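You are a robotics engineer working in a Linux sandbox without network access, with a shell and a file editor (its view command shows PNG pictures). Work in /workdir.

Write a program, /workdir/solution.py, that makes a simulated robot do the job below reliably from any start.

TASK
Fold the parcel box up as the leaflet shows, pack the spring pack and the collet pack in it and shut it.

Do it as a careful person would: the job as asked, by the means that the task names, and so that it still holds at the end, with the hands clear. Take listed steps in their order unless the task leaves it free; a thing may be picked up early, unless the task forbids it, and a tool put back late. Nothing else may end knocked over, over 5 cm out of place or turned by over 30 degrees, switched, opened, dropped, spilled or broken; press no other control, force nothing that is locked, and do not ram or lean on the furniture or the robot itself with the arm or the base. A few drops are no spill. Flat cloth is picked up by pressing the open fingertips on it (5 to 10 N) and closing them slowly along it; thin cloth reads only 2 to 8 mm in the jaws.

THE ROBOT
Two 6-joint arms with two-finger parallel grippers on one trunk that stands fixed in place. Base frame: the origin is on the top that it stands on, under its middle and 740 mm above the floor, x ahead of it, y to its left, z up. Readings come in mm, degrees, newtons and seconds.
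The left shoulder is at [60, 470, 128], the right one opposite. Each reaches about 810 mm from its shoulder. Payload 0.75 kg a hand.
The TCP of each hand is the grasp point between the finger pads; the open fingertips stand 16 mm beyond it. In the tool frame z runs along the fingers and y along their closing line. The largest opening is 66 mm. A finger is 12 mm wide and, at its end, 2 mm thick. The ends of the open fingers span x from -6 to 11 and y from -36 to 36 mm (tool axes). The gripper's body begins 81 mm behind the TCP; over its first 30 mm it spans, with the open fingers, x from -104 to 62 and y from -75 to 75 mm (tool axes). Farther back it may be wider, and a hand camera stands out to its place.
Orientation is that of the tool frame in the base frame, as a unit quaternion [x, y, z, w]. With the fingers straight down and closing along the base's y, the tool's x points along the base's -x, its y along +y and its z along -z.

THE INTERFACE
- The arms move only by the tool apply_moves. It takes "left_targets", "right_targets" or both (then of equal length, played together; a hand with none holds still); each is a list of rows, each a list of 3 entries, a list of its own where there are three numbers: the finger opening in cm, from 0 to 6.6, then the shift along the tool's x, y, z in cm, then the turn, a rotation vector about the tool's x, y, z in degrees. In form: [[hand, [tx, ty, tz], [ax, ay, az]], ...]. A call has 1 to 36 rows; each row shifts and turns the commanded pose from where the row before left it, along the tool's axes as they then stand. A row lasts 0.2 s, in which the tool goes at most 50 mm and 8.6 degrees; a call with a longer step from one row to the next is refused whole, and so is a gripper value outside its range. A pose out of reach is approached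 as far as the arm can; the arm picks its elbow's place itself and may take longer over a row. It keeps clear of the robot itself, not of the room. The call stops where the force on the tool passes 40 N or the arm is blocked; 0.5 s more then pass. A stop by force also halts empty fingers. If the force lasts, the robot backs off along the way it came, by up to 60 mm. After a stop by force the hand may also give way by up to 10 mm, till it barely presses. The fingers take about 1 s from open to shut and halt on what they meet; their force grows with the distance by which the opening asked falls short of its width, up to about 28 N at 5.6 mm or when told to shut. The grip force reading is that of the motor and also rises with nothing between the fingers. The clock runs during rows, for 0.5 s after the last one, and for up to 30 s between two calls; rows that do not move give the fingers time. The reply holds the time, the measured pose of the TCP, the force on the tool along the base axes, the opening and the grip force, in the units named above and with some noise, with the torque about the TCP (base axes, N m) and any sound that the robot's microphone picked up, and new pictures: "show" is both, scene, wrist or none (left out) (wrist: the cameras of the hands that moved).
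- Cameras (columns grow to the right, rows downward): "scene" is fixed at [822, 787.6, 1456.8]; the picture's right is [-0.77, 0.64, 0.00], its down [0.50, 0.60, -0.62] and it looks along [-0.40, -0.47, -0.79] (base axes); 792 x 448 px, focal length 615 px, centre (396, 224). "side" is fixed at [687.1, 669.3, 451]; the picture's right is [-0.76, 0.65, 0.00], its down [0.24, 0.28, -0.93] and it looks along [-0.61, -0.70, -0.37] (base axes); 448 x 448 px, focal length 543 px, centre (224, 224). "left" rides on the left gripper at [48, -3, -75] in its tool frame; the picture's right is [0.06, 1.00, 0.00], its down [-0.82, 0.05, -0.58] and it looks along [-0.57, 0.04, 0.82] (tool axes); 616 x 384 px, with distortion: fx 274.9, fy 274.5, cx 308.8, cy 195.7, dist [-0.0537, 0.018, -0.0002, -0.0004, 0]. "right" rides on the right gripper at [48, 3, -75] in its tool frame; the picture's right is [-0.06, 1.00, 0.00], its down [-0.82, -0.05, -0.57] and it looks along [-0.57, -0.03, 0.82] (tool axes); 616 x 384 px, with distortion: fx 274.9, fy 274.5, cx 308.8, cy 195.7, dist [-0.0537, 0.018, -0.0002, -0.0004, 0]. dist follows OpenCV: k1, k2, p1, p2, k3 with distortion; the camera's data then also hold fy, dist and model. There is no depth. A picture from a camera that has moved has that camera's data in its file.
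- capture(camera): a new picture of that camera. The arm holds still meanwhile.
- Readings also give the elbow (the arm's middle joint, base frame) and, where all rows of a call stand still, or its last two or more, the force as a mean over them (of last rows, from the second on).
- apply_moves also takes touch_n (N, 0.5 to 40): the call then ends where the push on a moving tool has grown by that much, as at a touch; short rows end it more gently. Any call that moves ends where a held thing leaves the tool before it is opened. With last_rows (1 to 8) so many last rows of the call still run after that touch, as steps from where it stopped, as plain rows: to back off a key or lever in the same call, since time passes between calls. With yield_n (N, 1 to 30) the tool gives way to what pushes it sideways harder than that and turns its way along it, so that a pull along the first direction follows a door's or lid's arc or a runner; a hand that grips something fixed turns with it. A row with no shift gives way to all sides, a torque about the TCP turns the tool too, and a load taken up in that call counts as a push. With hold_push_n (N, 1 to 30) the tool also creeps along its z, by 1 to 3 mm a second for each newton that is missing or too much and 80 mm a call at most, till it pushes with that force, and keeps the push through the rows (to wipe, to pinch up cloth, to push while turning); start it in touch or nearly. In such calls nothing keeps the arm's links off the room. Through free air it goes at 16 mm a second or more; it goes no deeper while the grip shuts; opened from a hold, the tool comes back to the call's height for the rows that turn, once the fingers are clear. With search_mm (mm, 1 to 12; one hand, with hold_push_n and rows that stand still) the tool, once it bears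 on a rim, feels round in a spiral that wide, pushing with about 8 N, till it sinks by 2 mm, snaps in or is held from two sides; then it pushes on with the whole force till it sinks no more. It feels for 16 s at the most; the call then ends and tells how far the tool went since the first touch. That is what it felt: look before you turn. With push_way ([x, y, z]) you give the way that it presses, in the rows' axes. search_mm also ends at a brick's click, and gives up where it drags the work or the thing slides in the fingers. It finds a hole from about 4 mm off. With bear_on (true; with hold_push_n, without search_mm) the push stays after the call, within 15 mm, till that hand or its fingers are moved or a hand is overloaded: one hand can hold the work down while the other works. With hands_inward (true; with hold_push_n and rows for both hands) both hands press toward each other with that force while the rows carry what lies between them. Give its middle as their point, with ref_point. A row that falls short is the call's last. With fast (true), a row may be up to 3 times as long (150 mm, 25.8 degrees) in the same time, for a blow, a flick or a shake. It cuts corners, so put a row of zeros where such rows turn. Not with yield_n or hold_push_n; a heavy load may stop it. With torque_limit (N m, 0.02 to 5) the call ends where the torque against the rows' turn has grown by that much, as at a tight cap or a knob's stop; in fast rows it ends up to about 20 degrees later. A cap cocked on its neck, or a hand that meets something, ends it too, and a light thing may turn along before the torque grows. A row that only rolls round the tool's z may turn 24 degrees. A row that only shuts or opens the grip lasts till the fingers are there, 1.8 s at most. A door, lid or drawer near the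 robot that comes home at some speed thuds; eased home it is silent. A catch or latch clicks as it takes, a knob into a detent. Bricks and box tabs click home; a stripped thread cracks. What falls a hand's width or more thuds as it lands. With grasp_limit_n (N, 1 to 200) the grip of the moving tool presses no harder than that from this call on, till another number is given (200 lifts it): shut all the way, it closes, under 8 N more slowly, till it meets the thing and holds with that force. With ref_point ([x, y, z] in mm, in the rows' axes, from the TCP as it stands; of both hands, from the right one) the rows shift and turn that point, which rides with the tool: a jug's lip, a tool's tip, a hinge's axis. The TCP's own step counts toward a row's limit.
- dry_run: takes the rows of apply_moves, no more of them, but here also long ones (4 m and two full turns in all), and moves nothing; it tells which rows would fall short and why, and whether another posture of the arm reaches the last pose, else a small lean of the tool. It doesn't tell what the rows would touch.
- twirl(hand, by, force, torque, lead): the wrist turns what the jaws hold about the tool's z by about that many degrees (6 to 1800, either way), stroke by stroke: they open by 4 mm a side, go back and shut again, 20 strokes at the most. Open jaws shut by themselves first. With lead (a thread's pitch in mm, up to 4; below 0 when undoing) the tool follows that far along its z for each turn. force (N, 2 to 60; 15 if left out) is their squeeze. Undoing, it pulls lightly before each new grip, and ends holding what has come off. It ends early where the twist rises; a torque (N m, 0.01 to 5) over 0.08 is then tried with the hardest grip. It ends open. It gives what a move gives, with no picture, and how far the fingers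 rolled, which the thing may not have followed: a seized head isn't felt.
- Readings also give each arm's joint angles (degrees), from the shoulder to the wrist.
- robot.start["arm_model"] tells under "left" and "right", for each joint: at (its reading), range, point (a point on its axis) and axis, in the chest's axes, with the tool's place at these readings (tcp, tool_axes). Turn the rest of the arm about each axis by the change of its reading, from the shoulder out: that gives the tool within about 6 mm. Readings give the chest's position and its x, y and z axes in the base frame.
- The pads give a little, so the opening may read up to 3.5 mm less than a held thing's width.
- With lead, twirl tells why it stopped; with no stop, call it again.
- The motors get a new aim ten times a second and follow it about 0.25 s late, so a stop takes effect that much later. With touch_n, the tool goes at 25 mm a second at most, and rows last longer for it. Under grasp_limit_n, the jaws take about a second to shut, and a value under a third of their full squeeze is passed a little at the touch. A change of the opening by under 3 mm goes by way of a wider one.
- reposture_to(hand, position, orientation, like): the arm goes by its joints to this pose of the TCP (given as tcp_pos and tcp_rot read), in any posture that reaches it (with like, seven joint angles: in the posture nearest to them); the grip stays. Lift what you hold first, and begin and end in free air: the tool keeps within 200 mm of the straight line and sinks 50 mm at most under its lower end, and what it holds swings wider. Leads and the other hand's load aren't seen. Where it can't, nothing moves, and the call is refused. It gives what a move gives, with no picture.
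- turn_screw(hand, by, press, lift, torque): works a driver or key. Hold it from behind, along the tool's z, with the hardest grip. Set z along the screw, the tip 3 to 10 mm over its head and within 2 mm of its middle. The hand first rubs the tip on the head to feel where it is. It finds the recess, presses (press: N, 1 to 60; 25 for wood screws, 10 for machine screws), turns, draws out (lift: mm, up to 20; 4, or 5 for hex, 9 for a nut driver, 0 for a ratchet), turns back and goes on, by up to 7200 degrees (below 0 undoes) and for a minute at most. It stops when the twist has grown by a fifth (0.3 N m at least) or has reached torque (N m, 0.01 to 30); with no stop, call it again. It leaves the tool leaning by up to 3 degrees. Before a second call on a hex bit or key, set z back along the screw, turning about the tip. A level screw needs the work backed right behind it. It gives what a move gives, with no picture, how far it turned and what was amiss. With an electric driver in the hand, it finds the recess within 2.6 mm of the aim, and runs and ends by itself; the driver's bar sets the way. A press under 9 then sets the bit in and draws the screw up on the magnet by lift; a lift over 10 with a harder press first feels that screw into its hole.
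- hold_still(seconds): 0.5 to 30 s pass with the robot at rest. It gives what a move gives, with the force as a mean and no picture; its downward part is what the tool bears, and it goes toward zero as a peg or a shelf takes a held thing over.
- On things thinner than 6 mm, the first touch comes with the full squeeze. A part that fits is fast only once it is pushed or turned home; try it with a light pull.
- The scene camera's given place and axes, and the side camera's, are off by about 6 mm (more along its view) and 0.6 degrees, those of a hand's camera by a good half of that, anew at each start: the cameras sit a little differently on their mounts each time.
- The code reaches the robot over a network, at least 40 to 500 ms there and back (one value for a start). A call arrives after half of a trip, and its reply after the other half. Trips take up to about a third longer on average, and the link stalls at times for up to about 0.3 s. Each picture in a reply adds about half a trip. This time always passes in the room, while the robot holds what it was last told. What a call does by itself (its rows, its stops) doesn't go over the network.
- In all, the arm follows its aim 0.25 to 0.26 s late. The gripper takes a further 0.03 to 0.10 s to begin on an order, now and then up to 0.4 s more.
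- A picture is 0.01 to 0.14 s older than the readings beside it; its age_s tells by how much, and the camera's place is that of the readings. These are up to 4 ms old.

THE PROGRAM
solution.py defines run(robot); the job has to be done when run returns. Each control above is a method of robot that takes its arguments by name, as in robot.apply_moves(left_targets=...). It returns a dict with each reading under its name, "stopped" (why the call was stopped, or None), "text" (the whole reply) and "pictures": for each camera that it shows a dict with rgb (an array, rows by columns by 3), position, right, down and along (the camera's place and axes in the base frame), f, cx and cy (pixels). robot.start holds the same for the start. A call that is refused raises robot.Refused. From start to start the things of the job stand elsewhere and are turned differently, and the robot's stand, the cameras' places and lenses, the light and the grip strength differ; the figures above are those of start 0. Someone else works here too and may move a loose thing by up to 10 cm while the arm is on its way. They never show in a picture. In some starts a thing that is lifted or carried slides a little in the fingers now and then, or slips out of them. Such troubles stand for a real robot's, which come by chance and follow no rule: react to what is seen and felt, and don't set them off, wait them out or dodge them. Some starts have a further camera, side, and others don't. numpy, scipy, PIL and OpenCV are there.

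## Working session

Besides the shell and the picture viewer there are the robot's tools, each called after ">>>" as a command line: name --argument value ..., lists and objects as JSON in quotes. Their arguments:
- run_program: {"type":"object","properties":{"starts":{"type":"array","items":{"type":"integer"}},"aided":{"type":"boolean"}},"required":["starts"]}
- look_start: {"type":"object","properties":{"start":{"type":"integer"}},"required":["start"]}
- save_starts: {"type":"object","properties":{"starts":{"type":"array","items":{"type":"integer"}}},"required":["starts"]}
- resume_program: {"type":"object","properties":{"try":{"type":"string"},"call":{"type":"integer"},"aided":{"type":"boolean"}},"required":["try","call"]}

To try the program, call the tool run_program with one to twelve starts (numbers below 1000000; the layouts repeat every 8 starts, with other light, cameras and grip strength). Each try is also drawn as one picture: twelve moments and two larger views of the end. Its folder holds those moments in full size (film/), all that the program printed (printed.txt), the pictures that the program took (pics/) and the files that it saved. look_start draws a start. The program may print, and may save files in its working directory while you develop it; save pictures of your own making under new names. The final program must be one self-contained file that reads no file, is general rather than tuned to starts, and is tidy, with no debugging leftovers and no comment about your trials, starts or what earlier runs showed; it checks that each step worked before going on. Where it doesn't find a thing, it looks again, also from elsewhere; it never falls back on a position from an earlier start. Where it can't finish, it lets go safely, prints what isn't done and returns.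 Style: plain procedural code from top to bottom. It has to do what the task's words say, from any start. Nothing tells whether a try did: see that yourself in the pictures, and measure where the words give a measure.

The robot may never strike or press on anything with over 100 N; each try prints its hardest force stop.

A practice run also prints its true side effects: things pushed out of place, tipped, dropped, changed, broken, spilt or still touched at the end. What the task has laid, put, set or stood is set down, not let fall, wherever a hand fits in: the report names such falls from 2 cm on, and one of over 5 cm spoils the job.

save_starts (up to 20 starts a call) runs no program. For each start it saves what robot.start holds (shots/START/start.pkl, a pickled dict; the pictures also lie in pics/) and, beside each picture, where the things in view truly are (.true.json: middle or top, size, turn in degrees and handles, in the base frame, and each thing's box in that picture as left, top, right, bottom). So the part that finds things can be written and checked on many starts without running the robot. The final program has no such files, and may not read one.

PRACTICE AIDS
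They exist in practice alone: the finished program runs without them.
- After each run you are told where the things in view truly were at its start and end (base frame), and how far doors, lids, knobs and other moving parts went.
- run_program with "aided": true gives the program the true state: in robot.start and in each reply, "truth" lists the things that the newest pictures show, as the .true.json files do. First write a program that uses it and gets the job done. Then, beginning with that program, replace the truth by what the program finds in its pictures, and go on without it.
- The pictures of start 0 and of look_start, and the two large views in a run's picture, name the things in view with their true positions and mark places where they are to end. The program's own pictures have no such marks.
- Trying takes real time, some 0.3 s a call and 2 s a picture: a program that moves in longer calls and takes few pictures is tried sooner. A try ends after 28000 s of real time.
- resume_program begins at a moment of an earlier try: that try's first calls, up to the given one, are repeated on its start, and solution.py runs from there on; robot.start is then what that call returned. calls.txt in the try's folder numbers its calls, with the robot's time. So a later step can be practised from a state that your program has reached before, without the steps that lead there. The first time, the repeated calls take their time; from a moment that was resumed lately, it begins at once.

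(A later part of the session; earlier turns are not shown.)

```bash
cd /workdir; cat dev/e_lid.py
```

```text
def tipped(angle):
    """The motion that tips the box onto its front edge."""
    return S['box'] @ turned(np.array([0, 98.1, 0]), [-np.radians(angle), 0, 0]) @ inv(S['box'])


def pinch_front():
    h, pinch = S['F'], front_pinch()
    hover(F=(raised(pinch, 80), 36))
    move({h: [(pinch, 36), (pinch, 0)]}, step=15, rest=3)
    check_grip(h, 5, 13)


def release_front():
    move({S['F']: [(None, 36)]}, rest=3)
    move({S['F']: [(raised(goal(S['F']), 75), None)]})


def slide_box(to):
    """Slide the box by its front wall."""
    pinch_front()
    S['box'] = to
    move({S['F']: [(front_pinch(), 0)]}, step=10, turn=2, rest=2)
    release_front()


def lid_grasp(r=22, **folds):
    return flap_grasp('flap', folds, 0, [-1, 0, 0], r)


def ears(b, z, lean):
    """The pose in which the front hand's half-open fingers bear on both back ears, with their tips at (b, z)."""
    return tool([0, b, z], -tilted(toward(S['F']), lean), toward(S['F']), (8, 0, 16))


def raise_back():
    """Tip the box to lift the lid off the bench, take the lid by its flap, push the ears in and raise the back wall."""
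    h, k, pinch = S['F'], S['K'], front_pinch()

    flat = dict(back=-3, lid=0, flap=0)
    pinch_front()
    hover(K=(tipped(30) @ lid_grasp(75, **flat), 66))
    move({h: [(tipped(t) @ pinch, 0) for t in range(0, 31, 5)]}, step=8, turn=3, rest=3)
    snap('tipped'); where(h)
    move({k: [(tipped(30) @ lid_grasp(**flat), grip) for grip in (66, 0)]}, rest=4)
    move({h: [(tipped(30 - t) @ pinch, 0) for t in range(0, 31, 5)],
          k: [(tipped(30 - t) @ lid_grasp(back=t / 5 - 3, lid=t / 6, flap=0.7 * t), 0) for t in range(0, 31, 5)]}, step=8, turn=3)
    check_grip(k, 0.8, 6)
    release_front()
    hover(F=(ears(-140, 80, 22), 56))
    move({h: [(ears(-145, 10, 10), 56)]}, free=[h])
    move({h: [(ears(-80, 10, 10), 56)]}, step=8)
    snap('ears')
    move({h: [(ears(-80, 8, 45), 56)]}, free=[h])
    move({h: [(ears(-80, 3, 45), 56), (pressed(h, ears(-80, 3, 45), -20 * UP, (8, 0, 16)), 56)]}, step=8)
    move({k: [(lid_grasp(back=t, lid=min(9, 5 + t / 4), flap=21 - 0.42 * t), 0) for t in np.linspace(3, 92, 15)]}, step=12, turn=3)
    snap('back'); where(k)
    move({k: [(lid_grasp(back=92 - 60 * t, lid=9 - 11 * t, flap=18 * t - 18), 0) for t in np.linspace(0, 1, 8)]}, step=15)
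    move({k: [(None, 40)]}, rest=3)
    move({k: [(lid_grasp(70, back=30, lid=0, flap=0), 40), (raised(lid_grasp(70, back=30, lid=0, flap=0), 70), 40)]})
    move({h: [(ears(-80, 3, 45), 10), (ears(-80, 14, 45), 10)]}, step=8)
    move({h: [(ears(-50, 40, 35), 10), (ears(-20, 90, 20), 10)]})


def crease_wing(s):
    """Pinch one of the lid's wings and bend it over."""
    h, k, name, slant = S['F'], S['K'], ('wing', s), np.radians(29 - 14 * s)

    def grasp(angle, back=0):
        P = panel_pose(name, {**S['folds'], name: angle})
        z = np.array([-s * np.sin(slant), np.cos(slant), 0])
        x = np.array([-s * np.cos(slant), -np.sin(slant), 0])
        return tool(at(P, np.array([s * 108, -292, 1.5]) - back * z), P[:3, :3] @ z, P[:3, :3] @ x, (3, 0, 16))

    hold, start = holding_pose(h, 0, -30, 30), S['folds'][name]
    hover(K=(raised(grasp(start, 40), 70), 50), F=(raised(hold, 90), 0))
    hold_down(h, hold, 20)
    move({k: [(grasp(start, 39), 50)]}, free=[k])
    move({k: [(grasp(start), 50), (grasp(start), 0)]}, step=12, rest=4)
    check_grip(k, 0.8, 6)
    move({k: [(grasp(t), 0) for t in np.linspace(start, 110, 12)]}, turn=6)
    snap('over'); where(k)
    move({k: [(grasp(t), 0) for t in range(105, 59, -10)]}, turn=6)
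    move({k: [(None, 30)]}, rest=3)
    move({k: [(grasp(60, 40), 30), (raised(grasp(60, 40), 70), 30)]})
    lift_off(h, hold)


def crease_flap():
    """Pinch the lid's flap and bend it over."""
    h, k = S['F'], S['K']
    hold = holding_pose(h, 0, -30, 30)
    hover(K=(raised(lid_grasp(58), 80), 50), F=(raised(hold, 90), 0))
    hold_down(h, hold, 20)
    move({k: [(lid_grasp(56), 50)]}, free=[k])
    move({k: [(lid_grasp(), 50), (lid_grasp(), 0)]}, rest=4)
    check_grip(k, 0.8, 6)
    move({k: [(lid_grasp(back=23, lid=3, flap=t), 0) for t in np.linspace(S['folds']['flap'], 120, 13)]}, step=15)
    snap('flap'); where(k)
    move({k: [(lid_grasp(back=23, lid=3, flap=t), 0) for t in range(110, 59, -10)]}, step=15)
    move({k: [(None, 40)]}, rest=3)
    move({k: [(lid_grasp(70, back=23, lid=3, flap=58), 40)]})
    lift_off(h, hold)


# ---- Packing ----

def pack_grasp(P):
    """The grasp from above across a pack that lies at pose P."""
    P = inv(S['box']) @ P
    return tool(P[:3, 3] + 3 * UP, -UP, -P[:3, 0] * np.copysign(1, P[0, 0]), (3, 0, 16))


def at_base(P):
    return np.linalg.norm(from_base(P[:3, 3])) < 122


def leaning_out(spot, lean):
    """The pose that puts the fingertips on this spot, leaning away from the arm's own base."""
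    B = inv(S['box'])
    out = B[:3, :3] @ unit(from_base(spot))
    out = unit([max(out[0], 0.25), out[1], 0])
    return tool(at(B, spot), -tilted(out, lean), -out, (-2, 0, 16))


def over_pack(P, height):
    """The pose and opening from which the front hand's camera looks down on a pack."""
    if at_base(P):
        return leaning_out(P[:3, 3] - from_base(P[:3, 3]) + 135 * unit(from_base(P[:3, 3])) + height * UP, 35), 66
    return raised(pack_grasp(P), height) @ mat([27, 0, 0]), 66


def in_box(P):
    return np.abs(at(inv(S['box']), P[:3, 3])).max() < 80


def see_pack(view, name, P, reach=60):
    """A pack's pose, if the view shows it lying flat near P."""
    clear, P = search_pack(view, name, P[:3, 3], reach, 1.25, 3 * in_box(P))
    packed(name, clear, P)  # DEBUG
    return P if clear > 0.3 else None


def inspect_pack(name, P):
    """Look at a pack's supposed place from right above; give its pose, if it is there, and the view."""
    hover(F=over_pack(P, 115))
    view = glance([S['F']])[0]
    return see_pack(view, name, P), view


def find_pack(name):
    """Seek a pack in the scene picture and from the hands' cameras; give its pose and a close view of it."""
    for spot in (None, (130, 270, 190), (0, 270, 190), (50, 380, 120), (120, 400, 120)):
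        if spot is None:
            go_to_rest()
        else:
            hover(F=over_pack(mat([spot[0], spot[1] * S['box'][1, 1], 0]), spot[2]))
        finds = [search_pack(view, name, S['box'][:3, 3] * [0.8, 3, 0], 420, 2.5, 0) for view in (scene_view(), *glance(HANDS))]
        for clear, P in sorted(finds, key=lambda find: -find[0]):
            if clear > 0.08:
                P, view = inspect_pack(name, P)
                if P is not None:
                    return P, view
    raise Mishap(f'the {name} pack is not to be seen')


def way_clear(name, P, view):
    """The shortest shift of a pack that gives the fingers room: beside the arm's own base, the box's walls and the other pack."""
    other = next(n for n in PACKS if n != name)
    beside = see_pack(view, other, P, 150)
    grid = np.arange(-144, 145, 6)
    shifts = np.stack(np.meshgrid(grid, grid, [0]), -1).reshape(-1, 3)
    shifts = shifts[np.argsort(np.linalg.norm(shifts, axis=1))]

    def room(shifts, tall, low):
        spots = np.array([(x, y, 0) for x in np.linspace(-1, 1, 7) for y in (-1, 0, 1)])
        reach = np.abs(at(inv(S['box']), at(P, spots * tall) + shifts[:, None])[..., :2]).max(2)
        gaps = 88 - reach if in_box(P) else reach - 99
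        if beside is not None:
            near = np.abs(at(inv(beside), at(P, spots * low) + shifts[:, None])[..., :2]) - [PACKS[other][0] / 2, 22.5]
            gaps = np.minimum(gaps, near.max(2))
        return gaps.min(1)

    ends, size = P[:3, 3] + shifts, (PACKS[name][0] / 2, 22.5, 0)
    spare = np.minimum(room(shifts, (25, 52, 0), (14, 37, 0)), np.linalg.norm(from_base(ends), axis=1) - 200)
    passage = np.min([room(shifts * t, size, size) for t in (0.25, 0.5, 0.75, 1)], 0)
    good = (spare > 18) & (passage >= min(passage[0], 5)) & (ends[:, 0] > 15) & (ends[:, 0] < 300)
    return None if spare[0] > 0 else shifts[good.argmax()]


def draw_pack(P, shift):
    """Draw a pack along the bench under two fingertips."""
    h, B, radius = S['F'], inv(S['box']), from_base(P[:3, 3])
    distance = np.linalg.norm(radius)
    spot = P[:3, 3] + np.clip(140 / distance - 1, 0, 0.12) * radius + 18 * UP
    across = B[:3, :3] @ P[:3, 1] * np.copysign(1, P[:3, 1] @ radius)
    press = leaning_out(spot, 25) if distance < 230 else tool(at(B, spot), -UP, -across, (-2, 0, 16))
    hover(F=(raised(press, 95), 30))
    hold_down(h, press, 9)
    move({h: [(pressed(h, mat(1.04 * shift) @ press, -9 * UP), 30)]}, step=10, rest=2)
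    lift_off(h, mat(shift) @ press)


def draw_from_base(name, P):
    """Draw a pack away from the arm's own base by the corner that sticks out, pressing as far in as the arm lets the fingertips go."""
    def distance(p):
        return np.linalg.norm(from_base(p))

    h, middle = S['F'], P[:3, 3] + 18 * UP
    corner = max((at(P, [x * (PACKS[name][0] / 2 - 3), y * 19.5, 18]) for x in (1, -1) for y in (1, -1)), key=distance)
    for spot in np.linspace(middle, corner, 40):
        press = leaning_out(spot, 35)
        if distance(at(fk(S[h], solve(h, press) - S[h]['off'])[0], [0, 0, 16])) > np.clip(distance(corner) - 12, 112, 122):
            break
    else:
        raise Mishap(f"the {name} pack lies out of reach, under the arm's base")
    shift = 60 * unit(from_base(spot))
    print('   corner', distance(corner), distance(spot), spot)  # DEBUG
    hover(F=(press @ mat([0, 0, -90]), 0))
    move({h: [(press @ mat([0, 0, -14]), 0)]}, free=[h])
    move({h: [(press, 0), (pressed(h, press, -5 * UP), 0)]}, step=4, rest=2)
    where(h, (-2, 0, 16))
    move({h: [(pressed(h, mat(shift) @ press, -5 * UP), 0)]}, step=5, rest=2)
    where(h, (-2, 0, 16))
    lift_off(h, mat(shift) @ press)


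def carry_pack(name, P):
    """Take a pack up and set it down in the free half of the box; give its place there."""
    h = S['F']
    move({h: [over_pack(P, 25)]}, free=[h])
    P, before = see_pack(glance([h])[0], name, P), P
    if P is None or apart(P, before)[0] > 6:
        raise Mishap(f'the {name} pack has moved')
    taken = any(at(inv(S['box']), Q[:3, 3])[1] < 0 for Q in S['packed'].values())
    place = mat(at(S['box'], [0, 33 if taken else -33, 3]), frame(UP, S['box'][:3, 0]))
    grasp, put = pack_grasp(P), pack_grasp(place)
    move({h: [(raised(grasp, 22), 60)]}, step=10)
    move({h: [(grasp, 60)]}, step=5, touch_n=22)
    move({h: [(None, 0)]}, rest=3)
    where(h)
    check_grip(h, 40, 48)
    gate = put if in_box(P) else tool([0, 135, 6], -UP, [-1, 0, 0], (3, 0, 16))
    fault(h, grasp, gate, put)  # DEBUG
    move({h: [(raised(T, 75), 0) for T in (grasp, gate, put)]})
    check_grip(h, 40, 48)
    move({h: [(raised(put, 26), 0)]}, free=[h])
    move({h: [(put, 0)]}, step=5)
    check_grip(h, 40, 48)
    move({h: [(None, 54)]}, rest=3)
    move({h: [(raised(put, 85), 54)]})
    return place


def put_pack(name):
    """Make room for the fingers round a pack and carry it into the box; give its place there."""
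    for _ in range(5):
        P, view = find_pack(name)
        shift = way_clear(name, P, view)
        if shift is not None and in_box(P):
            return P
        if at_base(P):
            draw_from_base(name, P)
        elif shift is None or not shift.any():
            return carry_pack(name, P)
        else:
            draw_pack(P, shift)
        look([S['folds']])
    raise Mishap(f'the {name} pack does not come clear')


def fill_box(*names):
    """Put in each of these packs that is not yet there, and see that all of them lie flat in the box."""
    for name in names:
        if name not in S['packed']:
            S['packed'][name] = put_pack(name)
    for name in names[::-1]:
        P = inspect_pack(name, S['packed'].pop(name))[0]
        if P is None or not in_box(P):
            raise Mishap(f'the {name} pack does not lie in its place')
        S['packed'][name] = P


# ---- Shutting the lid ----

def lid_frame(back, lid):
    """The lid's frame: origin in the middle of its crease, y along it toward the flap, z out of its outer face."""
    return panel_pose('lid', dict(back=back, lid=lid)) @ mat([0, -149.5, 1.5], np.diag([1.0, -1, -1]))


def raised_lid(angle):
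    """The lid's frame when it is lifted to this angle from the bench; the back wall takes most of the angle, till it stands."""
    back = min(90, angle - np.interp(angle, [30, 115], [7, 28]))
    return lid_frame(back, angle - back)


def lid_corner(angle, a, force=0, off=0):
    """The lid hand astride the lid's far corner: one fingertip behind the lid, the other on the wing, a from the middle."""
    L, depth = raised_lid(angle), np.interp(angle, [30, 80], [8, 31])
    slant, dive = np.radians(np.interp(angle, [30, 115, 150], [66, 20, -10])), np.arcsin((depth + 1.5) / 66)
    line, out = np.array([np.cos(dive), 0, -np.sin(dive)]), np.array([np.sin(dive), 0, np.cos(dive)])
    z = -np.cos(slant) * out - np.sin(slant) * np.array([0, 1, 0])
    x = np.cross(z, line)
    T = tool(at(L, [a, 146, off - depth] - 33 * line), L[:3, :3] @ z, L[:3, :3] @ x * -np.sign(x[1]), (3, 0, 16))
    return pressed(S['K'], T, [-force, 0, 0]), 66


def lid_flank(angle, a, force=0):
    """The front hand's shut fingers laid across the near wing, as far as its crease, a from the lid's middle."""
    T = tool(at(raised_lid(angle), [-a, 126, -4]), [0.4, -0.77, -0.5], [0.14, 0.6, -0.8], (3, 0, 16))
    return pressed(S['F'], T, [force, 0, 0]), 0


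def free_back(angle):
    """Push in the ears, which come out over the back wall when the lid falls open, and lift the lid to this angle."""
    h, k = S['F'], S['K']
    release_front()
    hover(F=(ears(-135, 90, 22), 56))
    move({h: [(ears(-138, 25, 12), 56)]}, free=[h])
    move({h: [(pressed(h, ears(-136, 4, lean), -6 * UP, (8, 0, 16)), 56) for lean in (12, 28, 45)]}, step=6, turn=4)
    snap('leant')
    move({h: [(ears(-128, 20, 45), 56)], k: [lid_corner(t, 125) for t in np.linspace(35, angle, 4)]}, step=8, rest=2)
    snap('lifted')
    move({h: [(None, 10)]}, rest=3)
    move({h: [(ears(-70, 80, 35), 10)]})
    snap('left')
    pinch_front()


def tuck_wings():
    """Raise the lid, squeeze its wings together and lower them in between the side walls."""
    h, k = S['F'], S['K']
    under, pinch, start = lid_corner(30, 125, 0, 25)[0], front_pinch(), 35
    tip = np.clip((34 - S['folds']['back'] - S['folds']['lid']) / 2, 0, 12)
    pinch_front()
    hover(K=(raised(under @ mat([0, 0, -70]), 165), 66))
    move({h: [(tipped(tip) @ pinch, 0)]}, turn=3)
    move({k: [(under @ mat([0, 0, -70]), 66), (under, 66)]})
    move({h: [(pinch, 0)], k: [lid_corner(30, 125)]}, step=8, turn=3)
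    if S['folds']['back'] < 18:
        start = max(46, S['folds']['back'] + S['folds']['lid'] + 20)
        free_back(start)
    S['folds'].update(back=12, lid=28)  # about how the lid lies from now on, should it spring back
    # Going past the angle and back takes the spring out of the lid, which would push the box away once it is let go.
    move({k: [lid_corner(t, np.interp(t, [30, 100], [125, 117])) for t in (*np.linspace(start, 123, 15), 115)]}, step=15, turn=4)
    release_front()
    hover(F=(lid_flank(115, 122)[0] @ mat([0, 0, -70]), 0))
    move({h: [lid_flank(115, 122)]}, free=[h])
    tips('beside')  # DEBUG
    move({h: [lid_flank(115, 93, 2)], k: [lid_corner(115, 104, 2)]}, step=5)
    tips('half')  # DEBUG
    move({h: [lid_flank(115, 90, 6)], k: [lid_corner(115, 83, 6)]}, step=5, rest=2)
    tips('squeezed')  # DEBUG
    angles = np.linspace(115, 152, 10)
    move({h: [lid_flank(t, 90, 6) for t in angles], k: [lid_corner(t, 83, 6) for t in angles]}, step=8, turn=3)
    tips('lowered')  # DEBUG
    move({h: [lid_flank(152, 92), lid_flank(152, 115)], k: [lid_corner(152, 90), lid_corner(152, 100)]}, step=8)
    move({h: [(raised(goal(h), 90), None)], k: [lid_corner(135, 105), lid_corner(110, 180)]})


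def tuck_flap():
    """Bend the flap in behind the front wall, with the other hand behind the box, and press the lid home."""
    h, k = S['F'], S['K']

    def astride(angle, l, off=0, force=0):
        L = lid_frame(90, angle)
        T, gap = two_tips(at(L, [0, l, off - 17])[1:], at(L, [0, 160, off + 1.5])[1:], -30, 1)
        return (pressed(h, T, [0, -force, 0]) if force else T), min(66, gap + 1)

    def behind(b, force=0, up=0):
        T = tool([-30, b, 44 + up], -tilted(toward(k), 40), toward(k), (-2, 0, 16))
        return (pressed(k, T, [0, force, 0]) if force else T), 50

    angle = S['folds']['lid'] + S['folds']['back'] - 90
    hover(F=astride(angle, 208, 60), K=behind(-130, 0, 70))
    move({h: [astride(angle, 208), astride(68, 208)]}, step=10)
    move({k: [behind(-115), behind(-99)]}, step=12)
    move({h: [astride(70, 197), astride(70, 179, 0, 8)], k: [behind(-98), behind(-98, 8)]}, step=4, rest=4)
    snap('flap'); where(h); where(k)
    move({h: [astride(t, 179, 0, 8) for t in (76, 82)]}, step=4, rest=2)
    snap('lid82'); where(h)
    move({h: [astride(82, 185), astride(82, 208)], k: [behind(-98), behind(-99)]}, step=4, rest=3)
    T, gap = astride(90, 208)
    move({h: [(T, gap), (pressed(h, T, -10 * UP), gap)]}, step=5, rest=2)
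    snap('home'); where(h)
    move({h: [(T, gap), astride(90, 208, 15), astride(90, 208, 90)], k: [behind(-100), behind(-120), behind(-130, 0, 90)]})
```

```bash
cd /workdir; cat dev/a_core.py; cat dev/h_head.py
```

```text
import re

import cv2
import numpy as np
from scipy.optimize import least_squares
from scipy.spatial.transform import Rotation as Rot

HANDS = ('left', 'right')
J6 = [0, 1, 3, 4, 5, 6]  # the joints that move, out of the seven that are read
UP = np.array([0, 0, 1.0])
HULL = [(0, 0, 16), (62, 0, -81), (-110, 0, -92), (0, 75, -81), (0, -75, -81)]  # the gripper's outmost points
STIFFNESS = [140, 260, 450, 60, 180, 20]  # of the joints, in N m per radian
S = {}


class Mishap(Exception):
    """A step went wrong and has to be tried again."""


class Stuck(Exception):
    """A step keeps going wrong."""


# ---- Poses ----

def unit(v):
    v = np.asarray(v, float)
    return v / np.linalg.norm(v)


def rotm(v):
    return cv2.Rodrigues(np.asarray(v, float))[0]


def rotv(R):
    return Rot.from_matrix(R).as_rotvec()


def mat(p, R=None):
    """The pose with this place and rotation."""
    T = np.eye(4)
    T[:3, 3] = p
    if R is not None:
        T[:3, :3] = R
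    return T


def inv(T):
    return mat(-T[:3, :3].T @ T[:3, 3], T[:3, :3].T)


def at(T, p):
    """These points, carried by the pose T."""
    return np.asarray(p, float) @ T[:3, :3].T + T[:3, 3]


def turned(point, turn):
    """The motion that turns about this point by this rotation vector."""
    R = rotm(turn)
    return mat(point - R @ point, R)


def frame(z, x):
    """The rotation with this z axis and an x axis as near to x as may be."""
    z = unit(z)
    x = unit(np.asarray(x, float) - z * np.dot(x, z))
    return np.column_stack([x, np.cross(z, x), z])


def ortho(R):
    u, _, v = np.linalg.svd(R)
    return u @ v


def blend(A, B, s):
    """The pose a fraction s of the way from A to B."""
    return mat(A[:3, 3] + s * (B[:3, 3] - A[:3, 3]), A[:3, :3] @ rotm(s * rotv(A[:3, :3].T @ B[:3, :3])))


def apart(A, B):
    """How far two poses are apart, in mm and in degrees."""
    return np.linalg.norm(A[:3, 3] - B[:3, 3]), np.degrees(np.linalg.norm(rotv(A[:3, :3].T @ B[:3, :3])))


def cross(a, b):
    return np.stack([a[..., 1] * b[..., 2] - a[..., 2] * b[..., 1], a[..., 2] * b[..., 0] - a[..., 0] * b[..., 2],
                     a[..., 0] * b[..., 1] - a[..., 1] * b[..., 0]], -1)


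# ---- The arms ----

def fk(A, q):
    """The tool's pose, and each joint's place and axis, at these joint angles."""
    R, t = np.eye(3), np.zeros(3)
    pts, axs = np.zeros((6, 3)), np.zeros((6, 3))
    for i in range(6):
        pts[i], axs[i] = R @ A['pt'][i] + t, R @ A['ax'][i]
        Q = rotm(axs[i] * (q[i] - A['at'][i]))
        R, t = Q @ R, Q @ (t - pts[i]) + pts[i]
    return mat(t, R) @ A['T'], pts, axs


def jac(T, pts, axs):
    return np.vstack([cross(axs, T[:3, 3] - pts).T, axs.T])


def ik(A, T, q):
    """Joint angles near q for a pose, and by how much they miss it."""
    q = np.array(q, float)
    W = np.array([1, 1, 1, 200, 200, 200.])
    for _ in range(50):
        F, pts, axs = fk(A, q)
        e = np.r_[T[:3, 3] - F[:3, 3], rotv(T[:3, :3] @ F[:3, :3].T)] * W
        if np.abs(e).max() < 0.02:
            break
        J = jac(F, pts, axs) * W[:, None]
        d = np.linalg.solve(J.T @ J + 10 * np.eye(6), J.T @ e)
        q = np.clip(q + d * min(1, 0.4 / np.abs(d).max()), *A['lim'].T)
    return q, np.abs(e).max()


def read_pose(r, h):
    return mat(r[h + '_tcp_pos'], Rot.from_quat(r[h + '_tcp_rot']).as_matrix())


def read_q(r, h):
    """An arm's joint angles, refined by the reading of its tool's pose."""
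    return ik({**S[h], 'lim': S[h]['lim'] + [-1, 1]}, S[h]['stand'] @ read_pose(r, h), np.radians(np.array(r[h + '_joint angles'])[J6]))[0]


def true_pose(h):
    """Where a hand truly is, with the errors of its joints' readings taken out."""
    return fk(S[h], S[h]['q'] + S[h]['off'])[0]


def goal(h):
    """Where a hand was last sent."""
    return fk(S[h], S[h]['goal'])[0]


def begin(robot):
    """Set up the arms' models from the robot's first readings."""
    r = robot.start
    S.update(robot=robot, last=r, clicks=0, packed={}, folds=dict.fromkeys(PANELS, 0.0))
    for h in HANDS:
        m = r['arm_model'][h]
        o = np.array([0, 0, r['chest position'][2]], float)
        S[h] = dict(at=np.radians(np.array(m['at'])[J6]), lim=np.radians(np.array(m['range'])[J6]),
                    pt=np.array(m['point'])[J6] + o, ax=np.array([unit(m['axis'][i]) for i in J6]),
                    T=mat(np.array(m['tcp']) + o, ortho(np.array(m['tool_axes']).T)),
                    off=np.zeros(6), stand=np.eye(4), grip=66.0, servo=np.array([0.18, 0.10, 0.2, 0.42]), way=np.zeros(6))
        S[h]['cov'] = np.diag(np.r_[np.zeros(6), 0.04, 0.03, 0.2, 0.1] ** 2)
        S[h]['q'] = read_q(r, h)
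        S[h]['mount'] = inv(read_pose(r, h)) @ given_pose(r['pictures'][h])
        resync(h)


def lag_terms(A, q, way):
    """How far each joint rests from its aim: a fixed part, and a part linear in the servo figures (radians)."""
    _, pts, _ = fk(A, q)
    r = np.linalg.norm((pts - pts[1])[:, :2], axis=1) * np.sign((pts - pts[1])[:, :2] @ (pts[4] - pts[1])[:2])
    load = (7.2 * r[2] + 3.3 * r[3] + 2.8 * r[4] + 7.1 * r[5]) / 1000
    L = np.zeros((6, 4))
    L[1, :2] = load, -way[1] * (load + 4.5)
    L[2, 2:] = 1, -way[2]
    return np.radians(-way * [0.14, 0, 0, 0.16, 0.27, 0.15]), np.radians(L)


def lag(A, q, way):
    fixed, L = lag_terms(A, q, way)
    return fixed + L @ A['servo']


def resync(h):
    """Take a hand's present place as its aim, as the robot does after a stop."""
    A = S[h]
    A['way'] = np.zeros(6)
    A['goal'] = A['q'] + A['off']
    A['cmd'] = fk(A, A['q'] - lag(A, A['q'], A['way']))[0]
    doubt(h)


def doubt(h):
    """Take the robot's hidden aim for this hand to be only roughly known."""
    A, X = S[h], np.eye(6)
    X[:3, 3:] = cross(np.eye(3), -A['cmd'][:3, 3]).T
    A['cov'][:6, :], A['cov'][:, :6] = 0, 0
    A['cov'][:6, :6] = X @ np.diag(np.array([4, 4, 7, 0.012, 0.012, 0.012]) ** 2) @ X.T


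def learn(h):
    """After a free move, refine the estimate of the robot's hidden aim and of the joints' friction."""
    A = S[h]
    qc, _ = ik(A, A['cmd'], A['q'])
    F, pts, axs = fk(A, qc)
    X = np.eye(6)
    X[:3, 3:] = cross(np.eye(3), F[:3, 3]).T
    fixed, L = lag_terms(A, A['q'], A['way'])
    H = np.hstack([np.linalg.pinv(jac(F, pts, axs)) @ X, L])
    y = A['q'] - qc - fixed - L @ A['servo']
    sd = np.radians([0.1, 0.2, 0.18, 0.2, 0.2, 0.25]) + np.radians([.1, .8, .3, .1, .2, .1]) * (1 - np.abs(A['way']))
    C = H @ A['cov'] @ H.T
    sd *= np.maximum(1, np.abs(y) / np.sqrt(np.diag(C) + sd ** 2) / 1.5)
    K = A['cov'] @ H.T @ np.linalg.inv(C + np.diag(sd ** 2))
    x = K @ y
    A['cov'] = A['cov'] - K @ H @ A['cov']
    A['cmd'] = mat(x[:3], rotm(x[3:6])) @ A['cmd']
    A['servo'] = A['servo'] + x[6:]


def note(r):
    """Take in a reply of the robot's."""
    S['last'] = r
    S['clicks'] += r['text'].count('click')
    for h in HANDS:
        S[h]['q'] = read_q(r, h)
    record(r)  # DEBUG


def play(tracks, rest=1, free=(), **options):
    """Run joint tracks {hand: [(q, grip), ...]} of equal length, with the joints' lag made up for."""
    rows, steps = {h: [] for h in tracks}, []
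    for i in range(len(next(iter(tracks.values())))):
        aims = {}
        for h, track in tracks.items():
            A, (q, grip) = S[h], track[i]
            A['way'] = np.clip(A['way'] + (q - A['goal']) / np.radians(0.15), -1, 1)
            A['goal'], A['grip'] = q, grip
            aims[h] = fk(A, q - A['off'] - lag(A, q, A['way']))[0]
        n = 1 + int(max(max(d / 49, a / 8.4) for d, a in (apart(S[h]['cmd'], aims[h]) for h in tracks)))
        steps += [i] * n
        for h in tracks:
            start = S[h]['cmd']
            rows[h] += [row_to(h, blend(start, aims[h], k / n)) for k in range(1, n + 1)]
    for h in tracks:
        rows[h] += [row_to(h, S[h]['cmd'])] * rest
    for i in range(0, len(steps) + rest, 36):
        extra = options if i + 36 >= len(steps) + rest else {}
        try:
            r = S['robot'].apply_moves(**{h + '_targets': rows[h][i:i + 36] for h in tracks}, **extra)
        except S['robot'].Refused as refusal:
            r = {**S['last'], 'stopped': None, 'text': f'out of reach: {refusal}'}
        note(r)
        if r['stopped'] or 'out of reach' in r['text']:
            print(' STOP', r['stopped'], [l for l in r['text'].split('\n') if 'out of reach' in l])  # DEBUG
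            whole = {h: tracks.get(h) or [(S[h]['goal'], S[h]['grip'])] * (steps[-1] + 1 if steps else 1) for h in HANDS}
            for h in HANDS if r['stopped'] else tracks:
                resync(h)
            slip = re.search(r'row (\d+) \((left|right) hand\): the held thing left', r['stopped'] or '')
            done = steps[min(i + int(slip[1]), len(steps) - 1)] if slip and steps else 0
            if not slip or whole[slip[2]][done][1] == 0:
                raise Mishap(r['stopped'] or 'a pose was out of reach')
            # Card that slides along half-open fingers is reported as lost, but the move may go on.
            return play({h: track[done:] for h, track in whole.items()}, rest, **options)
    for h in free:
        learn(h)


def row_to(h, aim):
    """The row that brings a hand's commanded pose to this aim."""
    D, S[h]['cmd'] = inv(S[h]['cmd']) @ aim, aim
    return [float(S[h]['grip']) / 10, (D[:3, 3] / 10).tolist(), np.degrees(rotv(D[:3, :3])).tolist()]


def move(paths, step=25, turn=5, joints=False, **options):
    """Move through the waypoints {hand: [(pose, grip), ...]}, straight or by the joints."""
    tracks = {h: [] for h in paths}
    now = {h: (S[h]['goal'], S[h]['grip']) for h in paths}
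    for i in range(max(len(p) for p in paths.values())):
        legs, n = {}, 1
        for h, path in paths.items():
            T, grip = path[min(i, len(path) - 1)]
            start = fk(S[h], now[h][0])[0]
            T = start if T is None else T
            d, a = apart(start, T)
            q = None
            if joints:
                q = solve(h, T)
                a = max(a, np.degrees(np.abs(q - now[h][0]).max()) * 0.7)
            legs[h] = start, T, q, now[h][1] if grip is None else grip
            n = max(n, int(np.ceil(d / step)), int(np.ceil(a / turn)))
        for h, (start, T, end, grip) in legs.items():
            q = q0 = now[h][0]
            for k in range(1, n + 1):
                if joints:
                    q = q0 + (end - q0) * k / n
                else:
                    q, miss = ik(S[h], blend(start, T, k / n), q)
                    if miss > 3:
                        raise Mishap(f'the {h} hand cannot reach its place')
                tracks[h].append((q, grip))
            now[h] = q, grip
    play(tracks, **options)


def solve(h, T):
    """Joint angles for a pose, in the elbow-up posture with the wrist bent down."""
    A = S[h]
    best = None
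    wrist = at(T, [0, 0, -200])[:2] - A['pt'][1][:2]
    side = 1 if h == 'right' else -1
    for roll in (0, 1.8, -1.8):
        q, miss = ik(A, T, [side * np.arctan2(wrist[1], wrist[0]), 0.3, 1.4, 0, 1.2, roll])
        cost = miss + 5 * (q[4] < 0) + 0.1 * abs(q[3])
        if best is None or cost < best[0]:
            best = cost, q, miss
        if cost < 0.3:
            break
    if best[2] > 3:
        raise Mishap(f'the {h} hand cannot reach its place')
    return best[1]


def plan_frame(x, y, yaw):
    """The box's own frame: a away from the mast, b toward the front wall, z up; mirrored if the front is on the right."""
    front = np.array([np.sin(yaw), -np.cos(yaw), 0])
    out = np.array([front[1], -front[0], 0]) * np.sign(front[1])
    return mat([x, y, 0], np.column_stack([out, front, [0, 0, 1]]))


def tool(p, z, x, tip=(0, 0, 16)):
    """The tool pose that puts its point tip at p, with its axes z and x; all in the box's frame."""
    B = S['box']
    R = frame(B[:3, :3] @ np.asarray(z, float), B[:3, :3] @ np.asarray(x, float))
    tip = np.array(tip, float) * [1, np.linalg.det(B[:3, :3]), 1]
    return mat(at(B, p) - R @ tip, R)


def pressed(h, T, force, tip=(0, 0, 16)):
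    """The aim that makes a hand which is stopped at pose T push with this force (N, in the box's frame)."""
    q = solve(h, T)
    F, pts, axs = fk(S[h], q)
    arms = cross(axs, at(F, np.array(tip) * [1, np.linalg.det(S['box'][:3, :3]), 1]) - pts) / 1000
    return fk(S[h], q + arms @ (S['box'][:3, :3] @ np.asarray(force, float)) / STIFFNESS)[0]
"""Fold a parcel box from its flat blank, pack the spring pack and the collet pack in it, and shut it.

Lengths are in mm. Steps are planned in the box's own frame (see plan_frame). The hand on the side of the
front wall is called F, the hand on the side of the lid K. S holds what is known of the arms and the box.
"""
```

>>> save_starts --starts '[71,75,500,501,502,503,504,505,506,507,508,509,510,511,512,513,514,515,516,517]'

```text
shots/71: start.pkl, pics/000_scene.true.json, pics/000_right.true.json, pics/000_left.true.json, pics/000_side.true.json
shots/75: start.pkl, pics/000_scene.true.json, pics/000_right.true.json, pics/000_left.true.json, pics/000_side.true.json
shots/500: start.pkl, pics/000_scene.true.json, pics/000_right.true.json, pics/000_left.true.json, pics/000_side.true.json
shots/501: start.pkl, pics/000_scene.true.json, pics/000_right.true.json, pics/000_left.true.json, pics/000_side.true.json
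shots/502: start.pkl, pics/000_scene.true.json, pics/000_right.true.json, pics/000_left.true.json, pics/000_side.true.json
shots/503: start.pkl, pics/000_scene.true.json, pics/000_right.true.json, pics/000_left.true.json, pics/000_side.true.json
shots/504: start.pkl, pics/000_scene.true.json, pics/000_right.true.json, pics/000_left.true.json, pics/000_side.true.json
shots/505: start.pkl, pics/000_scene.true.json, pics/000_right.true.json, pics/000_left.true.json, pics/000_side.true.json
shots/506: start.pkl, pics/000_scene.true.json, pics/000_right.true.json, pics/000_left.true.json, pics/000_side.true.json
shots/507: start.pkl, pics/000_scene.true.json, pics/000_right.true.json, pics/000_left.true.json, pics/000_side.true.json
shots/508: start.pkl, pics/000_scene.true.json, pics/000_right.true.json, pics/000_left.true.json, pics/000_side.true.json
shots/509: start.pkl, pics/000_scene.true.json, pics/000_right.true.json, pics/000_left.true.json, pics/000_side.true.json
shots/510: start.pkl, pics/000_scene.true.json, pics/000_right.true.json, pics/000_left.true.json, pics/000_side.true.json
shots/511: start.pkl, pics/000_scene.true.json, pics/000_right.true.json, pics/000_left.true.json, pics/000_side.true.json
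shots/512: start.pkl, pics/000_scene.true.json, pics/000_right.true.json, pics/000_left.true.json, pics/000_side.true.json
shots/513: start.pkl, pics/000_scene.true.json, pics/000_right.true.json, pics/000_left.true.json, pics/000_side.true.json
shots/514: start.pkl, pics/000_scene.true.json, pics/000_right.true.json, pics/000_left.true.json, pics/000_side.true.json
shots/515: start.pkl, pics/000_scene.true.json, pics/000_right.true.json, pics/000_left.true.json, pics/000_side.true.json
shots/516: start.pkl, pics/000_scene.true.json, pics/000_right.true.json, pics/000_left.true.json, pics/000_side.true.json
shots/517: start.pkl, pics/000_scene.true.json, pics/000_right.true.json, pics/000_left.true.json, pics/000_side.true.json
```

>>> save_starts --starts '[518,519,520,521,522,523,524,525,526,527,528,529,530,531,532,533,534,535,536,537]'

```text
shots/518: start.pkl, pics/000_scene.true.json, pics/000_right.true.json, pics/000_left.true.json, pics/000_side.true.json
shots/519: start.pkl, pics/000_scene.true.json, pics/000_right.true.json, pics/000_left.true.json, pics/000_side.true.json
shots/520: start.pkl, pics/000_scene.true.json, pics/000_right.true.json, pics/000_left.true.json, pics/000_side.true.json
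shots/521: start.pkl, pics/000_scene.true.json, pics/000_right.true.json, pics/000_left.true.json, pics/000_side.true.json
shots/522: start.pkl, pics/000_scene.true.json, pics/000_right.true.json, pics/000_left.true.json, pics/000_side.true.json
shots/523: start.pkl, pics/000_scene.true.json, pics/000_right.true.json, pics/000_left.true.json, pics/000_side.true.json
shots/524: start.pkl, pics/000_scene.true.json, pics/000_right.true.json, pics/000_left.true.json, pics/000_side.true.json
shots/525: start.pkl, pics/000_scene.true.json, pics/000_right.true.json, pics/000_left.true.json, pics/000_side.true.json
shots/526: start.pkl, pics/000_scene.true.json, pics/000_right.true.json, pics/000_left.true.json, pics/000_side.true.json
shots/527: start.pkl, pics/000_scene.true.json, pics/000_right.true.json, pics/000_left.true.json, pics/000_side.true.json
shots/528: start.pkl, pics/000_scene.true.json, pics/000_right.true.json, pics/000_left.true.json, pics/000_side.true.json
shots/529: start.pkl, pics/000_scene.true.json, pics/000_right.true.json, pics/000_left.true.json, pics/000_side.true.json
shots/530: start.pkl, pics/000_scene.true.json, pics/000_right.true.json, pics/000_left.true.json, pics/000_side.true.json
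shots/531: start.pkl, pics/000_scene.true.json, pics/000_right.true.json, pics/000_left.true.json, pics/000_side.true.json
shots/532: start.pkl, pics/000_scene.true.json, pics/000_right.true.json, pics/000_left.true.json, pics/000_side.true.json
shots/533: start.pkl, pics/000_scene.true.json, pics/000_right.true.json, pics/000_left.true.json, pics/000_side.true.json
shots/534: start.pkl, pics/000_scene.true.json, pics/000_right.true.json, pics/000_left.true.json, pics/000_side.true.json
shots/535: start.pkl, pics/000_scene.true.json, pics/000_right.true.json, pics/000_left.true.json, pics/000_side.true.json
shots/536: start.pkl, pics/000_scene.true.json, pics/000_right.true.json, pics/000_left.true.json, pics/000_side.true.json
shots/537: start.pkl, pics/000_scene.true.json, pics/000_right.true.json, pics/000_left.true.json, pics/000_side.true.json
```

>>> save_starts --starts '[538,539,540,541,542,543,544,545,546,547,548,549,550,551,552,553,554,555,556,557]'

```text
shots/538: start.pkl, pics/000_scene.true.json, pics/000_right.true.json, pics/000_left.true.json, pics/000_side.true.json
shots/539: start.pkl, pics/000_scene.true.json, pics/000_right.true.json, pics/000_left.true.json, pics/000_side.true.json
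shots/540: start.pkl, pics/000_scene.true.json, pics/000_right.true.json, pics/000_left.true.json, pics/000_side.true.json
shots/541: start.pkl, pics/000_scene.true.json, pics/000_right.true.json, pics/000_left.true.json, pics/000_side.true.json
shots/542: start.pkl, pics/000_scene.true.json, pics/000_right.true.json, pics/000_left.true.json, pics/000_side.true.json
shots/543: start.pkl, pics/000_scene.true.json, pics/000_right.true.json, pics/000_left.true.json, pics/000_side.true.json
shots/544: start.pkl, pics/000_scene.true.json, pics/000_right.true.json, pics/000_left.true.json, pics/000_side.true.json
shots/545: start.pkl, pics/000_scene.true.json, pics/000_right.true.json, pics/000_left.true.json, pics/000_side.true.json
shots/546: start.pkl, pics/000_scene.true.json, pics/000_right.true.json, pics/000_left.true.json, pics/000_side.true.json
shots/547: start.pkl, pics/000_scene.true.json, pics/000_right.true.json, pics/000_left.true.json, pics/000_side.true.json
shots/548: start.pkl, pics/000_scene.true.json, pics/000_right.true.json, pics/000_left.true.json, pics/000_side.true.json
shots/549: start.pkl, pics/000_scene.true.json, pics/000_right.true.json, pics/000_left.true.json, pics/000_side.true.json
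shots/550: start.pkl, pics/000_scene.true.json, pics/000_right.true.json, pics/000_left.true.json, pics/000_side.true.json
shots/551: start.pkl, pics/000_scene.true.json, pics/000_right.true.json, pics/000_left.true.json, pics/000_side.true.json
shots/552: start.pkl, pics/000_scene.true.json, pics/000_right.true.json, pics/000_left.true.json, pics/000_side.true.json
shots/553: start.pkl, pics/000_scene.true.json, pics/000_right.true.json, pics/000_left.true.json, pics/000_side.true.json
shots/554: start.pkl, pics/000_scene.true.json, pics/000_right.true.json, pics/000_left.true.json, pics/000_side.true.json
shots/555: start.pkl, pics/000_scene.true.json, pics/000_right.true.json, pics/000_left.true.json, pics/000_side.true.json
shots/556: start.pkl, pics/000_scene.true.json, pics/000_right.true.json, pics/000_left.true.json, pics/000_side.true.json
shots/557: start.pkl, pics/000_scene.true.json, pics/000_right.true.json, pics/000_left.true.json, pics/000_side.true.json
```

```bash
cd /workdir; cat shots/71/pics/000_scene.true.json | head -60; cat dev/util.py; nproc
```

```text
{"time_s": 0.0, "things": [{"name": "parcel box", "centre": [158.0, 7.0, 2.0], "size": [183.0, 193.0, 3.0], "yaw": -3.0, "tilt": 0, "foot_top_z": [0.0, 3.0], "box": [331, 225, 412, 288]}, {"name": "spring pack", "centre": [270.0, -292.0, 9.0], "size": [110.0, 45.0, 18.0], "yaw": -15.0, "tilt": 0, "foot_top_z": [0.0, 18.0], "box": [439, 294, 481, 318]}, {"name": "parcel box inside", "top": [158.0, 8.0, 3.0], "size": [156.0, 156.0], "yaw": -3.0}, {"name": "collet pack", "centre": [34.0, -340.0, 9.0], "size": [75.0, 45.0, 18.0], "yaw": 22.0, "tilt": 0, "foot_top_z": [0.0, 18.0], "box": [378, 339, 410, 371]}, {"name": "parcel box lid flap", "centre": [174.0, 361.0, 2.0], "handles": [[174.0, 376.0, 2.0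]], "moves": "turns", "axis": [1.0, -0.04, 0.0], "pivot": [173.0, 339.0, 2.0], "now": 0.0, "shut_open": [90.0, 0.0], "box": [304, 178, 350, 198]}, {"name": "parcel box right lid wing", "centre": [276.0, 246.0, 2.0], "handles": [[293.0, 258.0, 2.0]], "moves": "turns", "axis": [-0.04, -1.0, 0.0], "pivot": [255.0, 244.0, 2.0], "now": 0.0, "shut_open": [90.0, 0.0], "box": [353, 183, 380, 215]}, {"name": "parcel box right front ear", "centre": [270.0, -121.0, 2.0], "handles": [[265.0, -144.0, 2.0]], "moves": "turns", "axis": [-1.0, 0.04, 0.0], "pivot": [272.0, -92.0, 2.0], "now": -0.0, "shut_open": [90.0, 0.0]}, {"name": "parcel box inner wall", "centre": [150.0, -176.0, 2.0], "handles": [[149.0, -194.0, 2.0]], "moves": "turns", "axis": [-1.0, 0.04, 0.0], "pivot": [151.0, -150.0, 2.0], "now": -0.0, "shut_open": [90.0, 0.0], "box": [368, 288, 406, 314]}, {"name": "parcel box wall top", "centre": [151.0, -146.0, 2.0], "moves": "turns", "axis": [-1.0, 0.04, 0.0], "pivot": [151.0, -143.0, 2.0], "now": -0.0, "shut_open": [90.0, 0.0], "box": [367, 287, 401, 301]}, {"name": "parcel box lid", "centre": [168.0, 248.0, 2.0], "moves": "turns", "axis": [1.0, -0.04, 0.0], "pivot": [164.0, 156.0, 2.0], "now": 0.0, "shut_open": [90.0, 0.0], "box": [304, 183, 376, 233]}, {"name": "parcel box front wall", "centre": [152.0, -117.0, 2.0], "moves": "turns", "axis": [-1.0, 0.04, 0.0], "pivot": [153.0, -90.0, 2.0], "now": -0.0, "shut_open": [90.0, 0.0], "box": [358, 271, 400, 301]}, {"name": "leaflet", "centre": [475.0, -22.0, 133.0], "size": [420.0, 193.0, 265.0], "yaw": -86.0, "tilt": 0, "foot_top_z": [0.0, 265.0], "box": [402, 118, 523, 278]}, {"name": "parcel box right back ear", "centre": [281.0, 124.0, 2.0], "handles": [[278.0, 147.0, 2.0]], "moves": "turns", "axis": [1.0, -0.04, 0.0], "pivot":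 [280.0, 94.0, 2.0], "now": 0.0, "shut_open": [90.0, 0.0], "box": [377, 211, 399, 226]}]}import json,glob,pickle,numpy as np,cv2
from scipy.spatial.transform import Rotation as Rot
LAY={0:(165.8,-2.1,174.28),1:(254.9,-3.2,-166.56),2:(190.2,-6.1,176.66),3:(210.7,-2.1,172.78),4:(203.1,-35.6,-163.81),5:(211.7,13.8,-169.0),6:(201.3,37,-166.27),7:(157.6,6.7,-2.58)}
def boxT(s):
    x,y,a=LAY[s%8]; T=np.eye(4); T[:3,:3]=Rot.from_euler('z',a,degrees=True).as_matrix(); T[:2,3]=x,y; return T
def loadpic(f):
    d=json.load(open(f[:-4]+'.json')); d={k:(np.array(v) if isinstance(v,list) else v) for k,v in d.items()}
    d['rgb']=cv2.imread(f)[:,:,::-1].copy(); return d
def camT(d):
    T=np.eye(4); R=np.column_stack([d['right'],d['down'],d['along']]); u,_,v=np.linalg.svd(R); T[:3,:3]=u@v; T[:3,3]=d['position']; return T
def proj(d,T,P):
    q=(np.asarray(P,float)-T[:3,3])@T[:3,:3]; x=q[...,0]/q[...,2]; y=q[...,1]/q[...,2]
    if 'dist' in d:
        k1,k2,p1,p2,k3=d['dist']; r=x*x+y*y; s=1+r*(k1+r*(k2+r*k3))
        x,y=x*s+2*p1*x*y+p2*(r+2*x*x),y*s+p1*(r+2*y*y)+2*p2*x*y
    return np.stack([d['cx']+d['f']*x,d['cy']+d.get('fy',d['f'])*y],-1)
def rectify(d,T,x0,x1,y0,y1,s=2,z=3):
    X,Y=np.meshgrid(np.arange(x0,x1,1/s),np.arange(y1,y0,-1/s))
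    uv=proj(d,T,np.stack([X,Y,X*0+z],-1)).astype(np.float32)
    return cv2.remap(d['rgb'][:,:,::-1].copy(),uv[...,0],uv[...,1],cv2.INTER_CUBIC)
2
```

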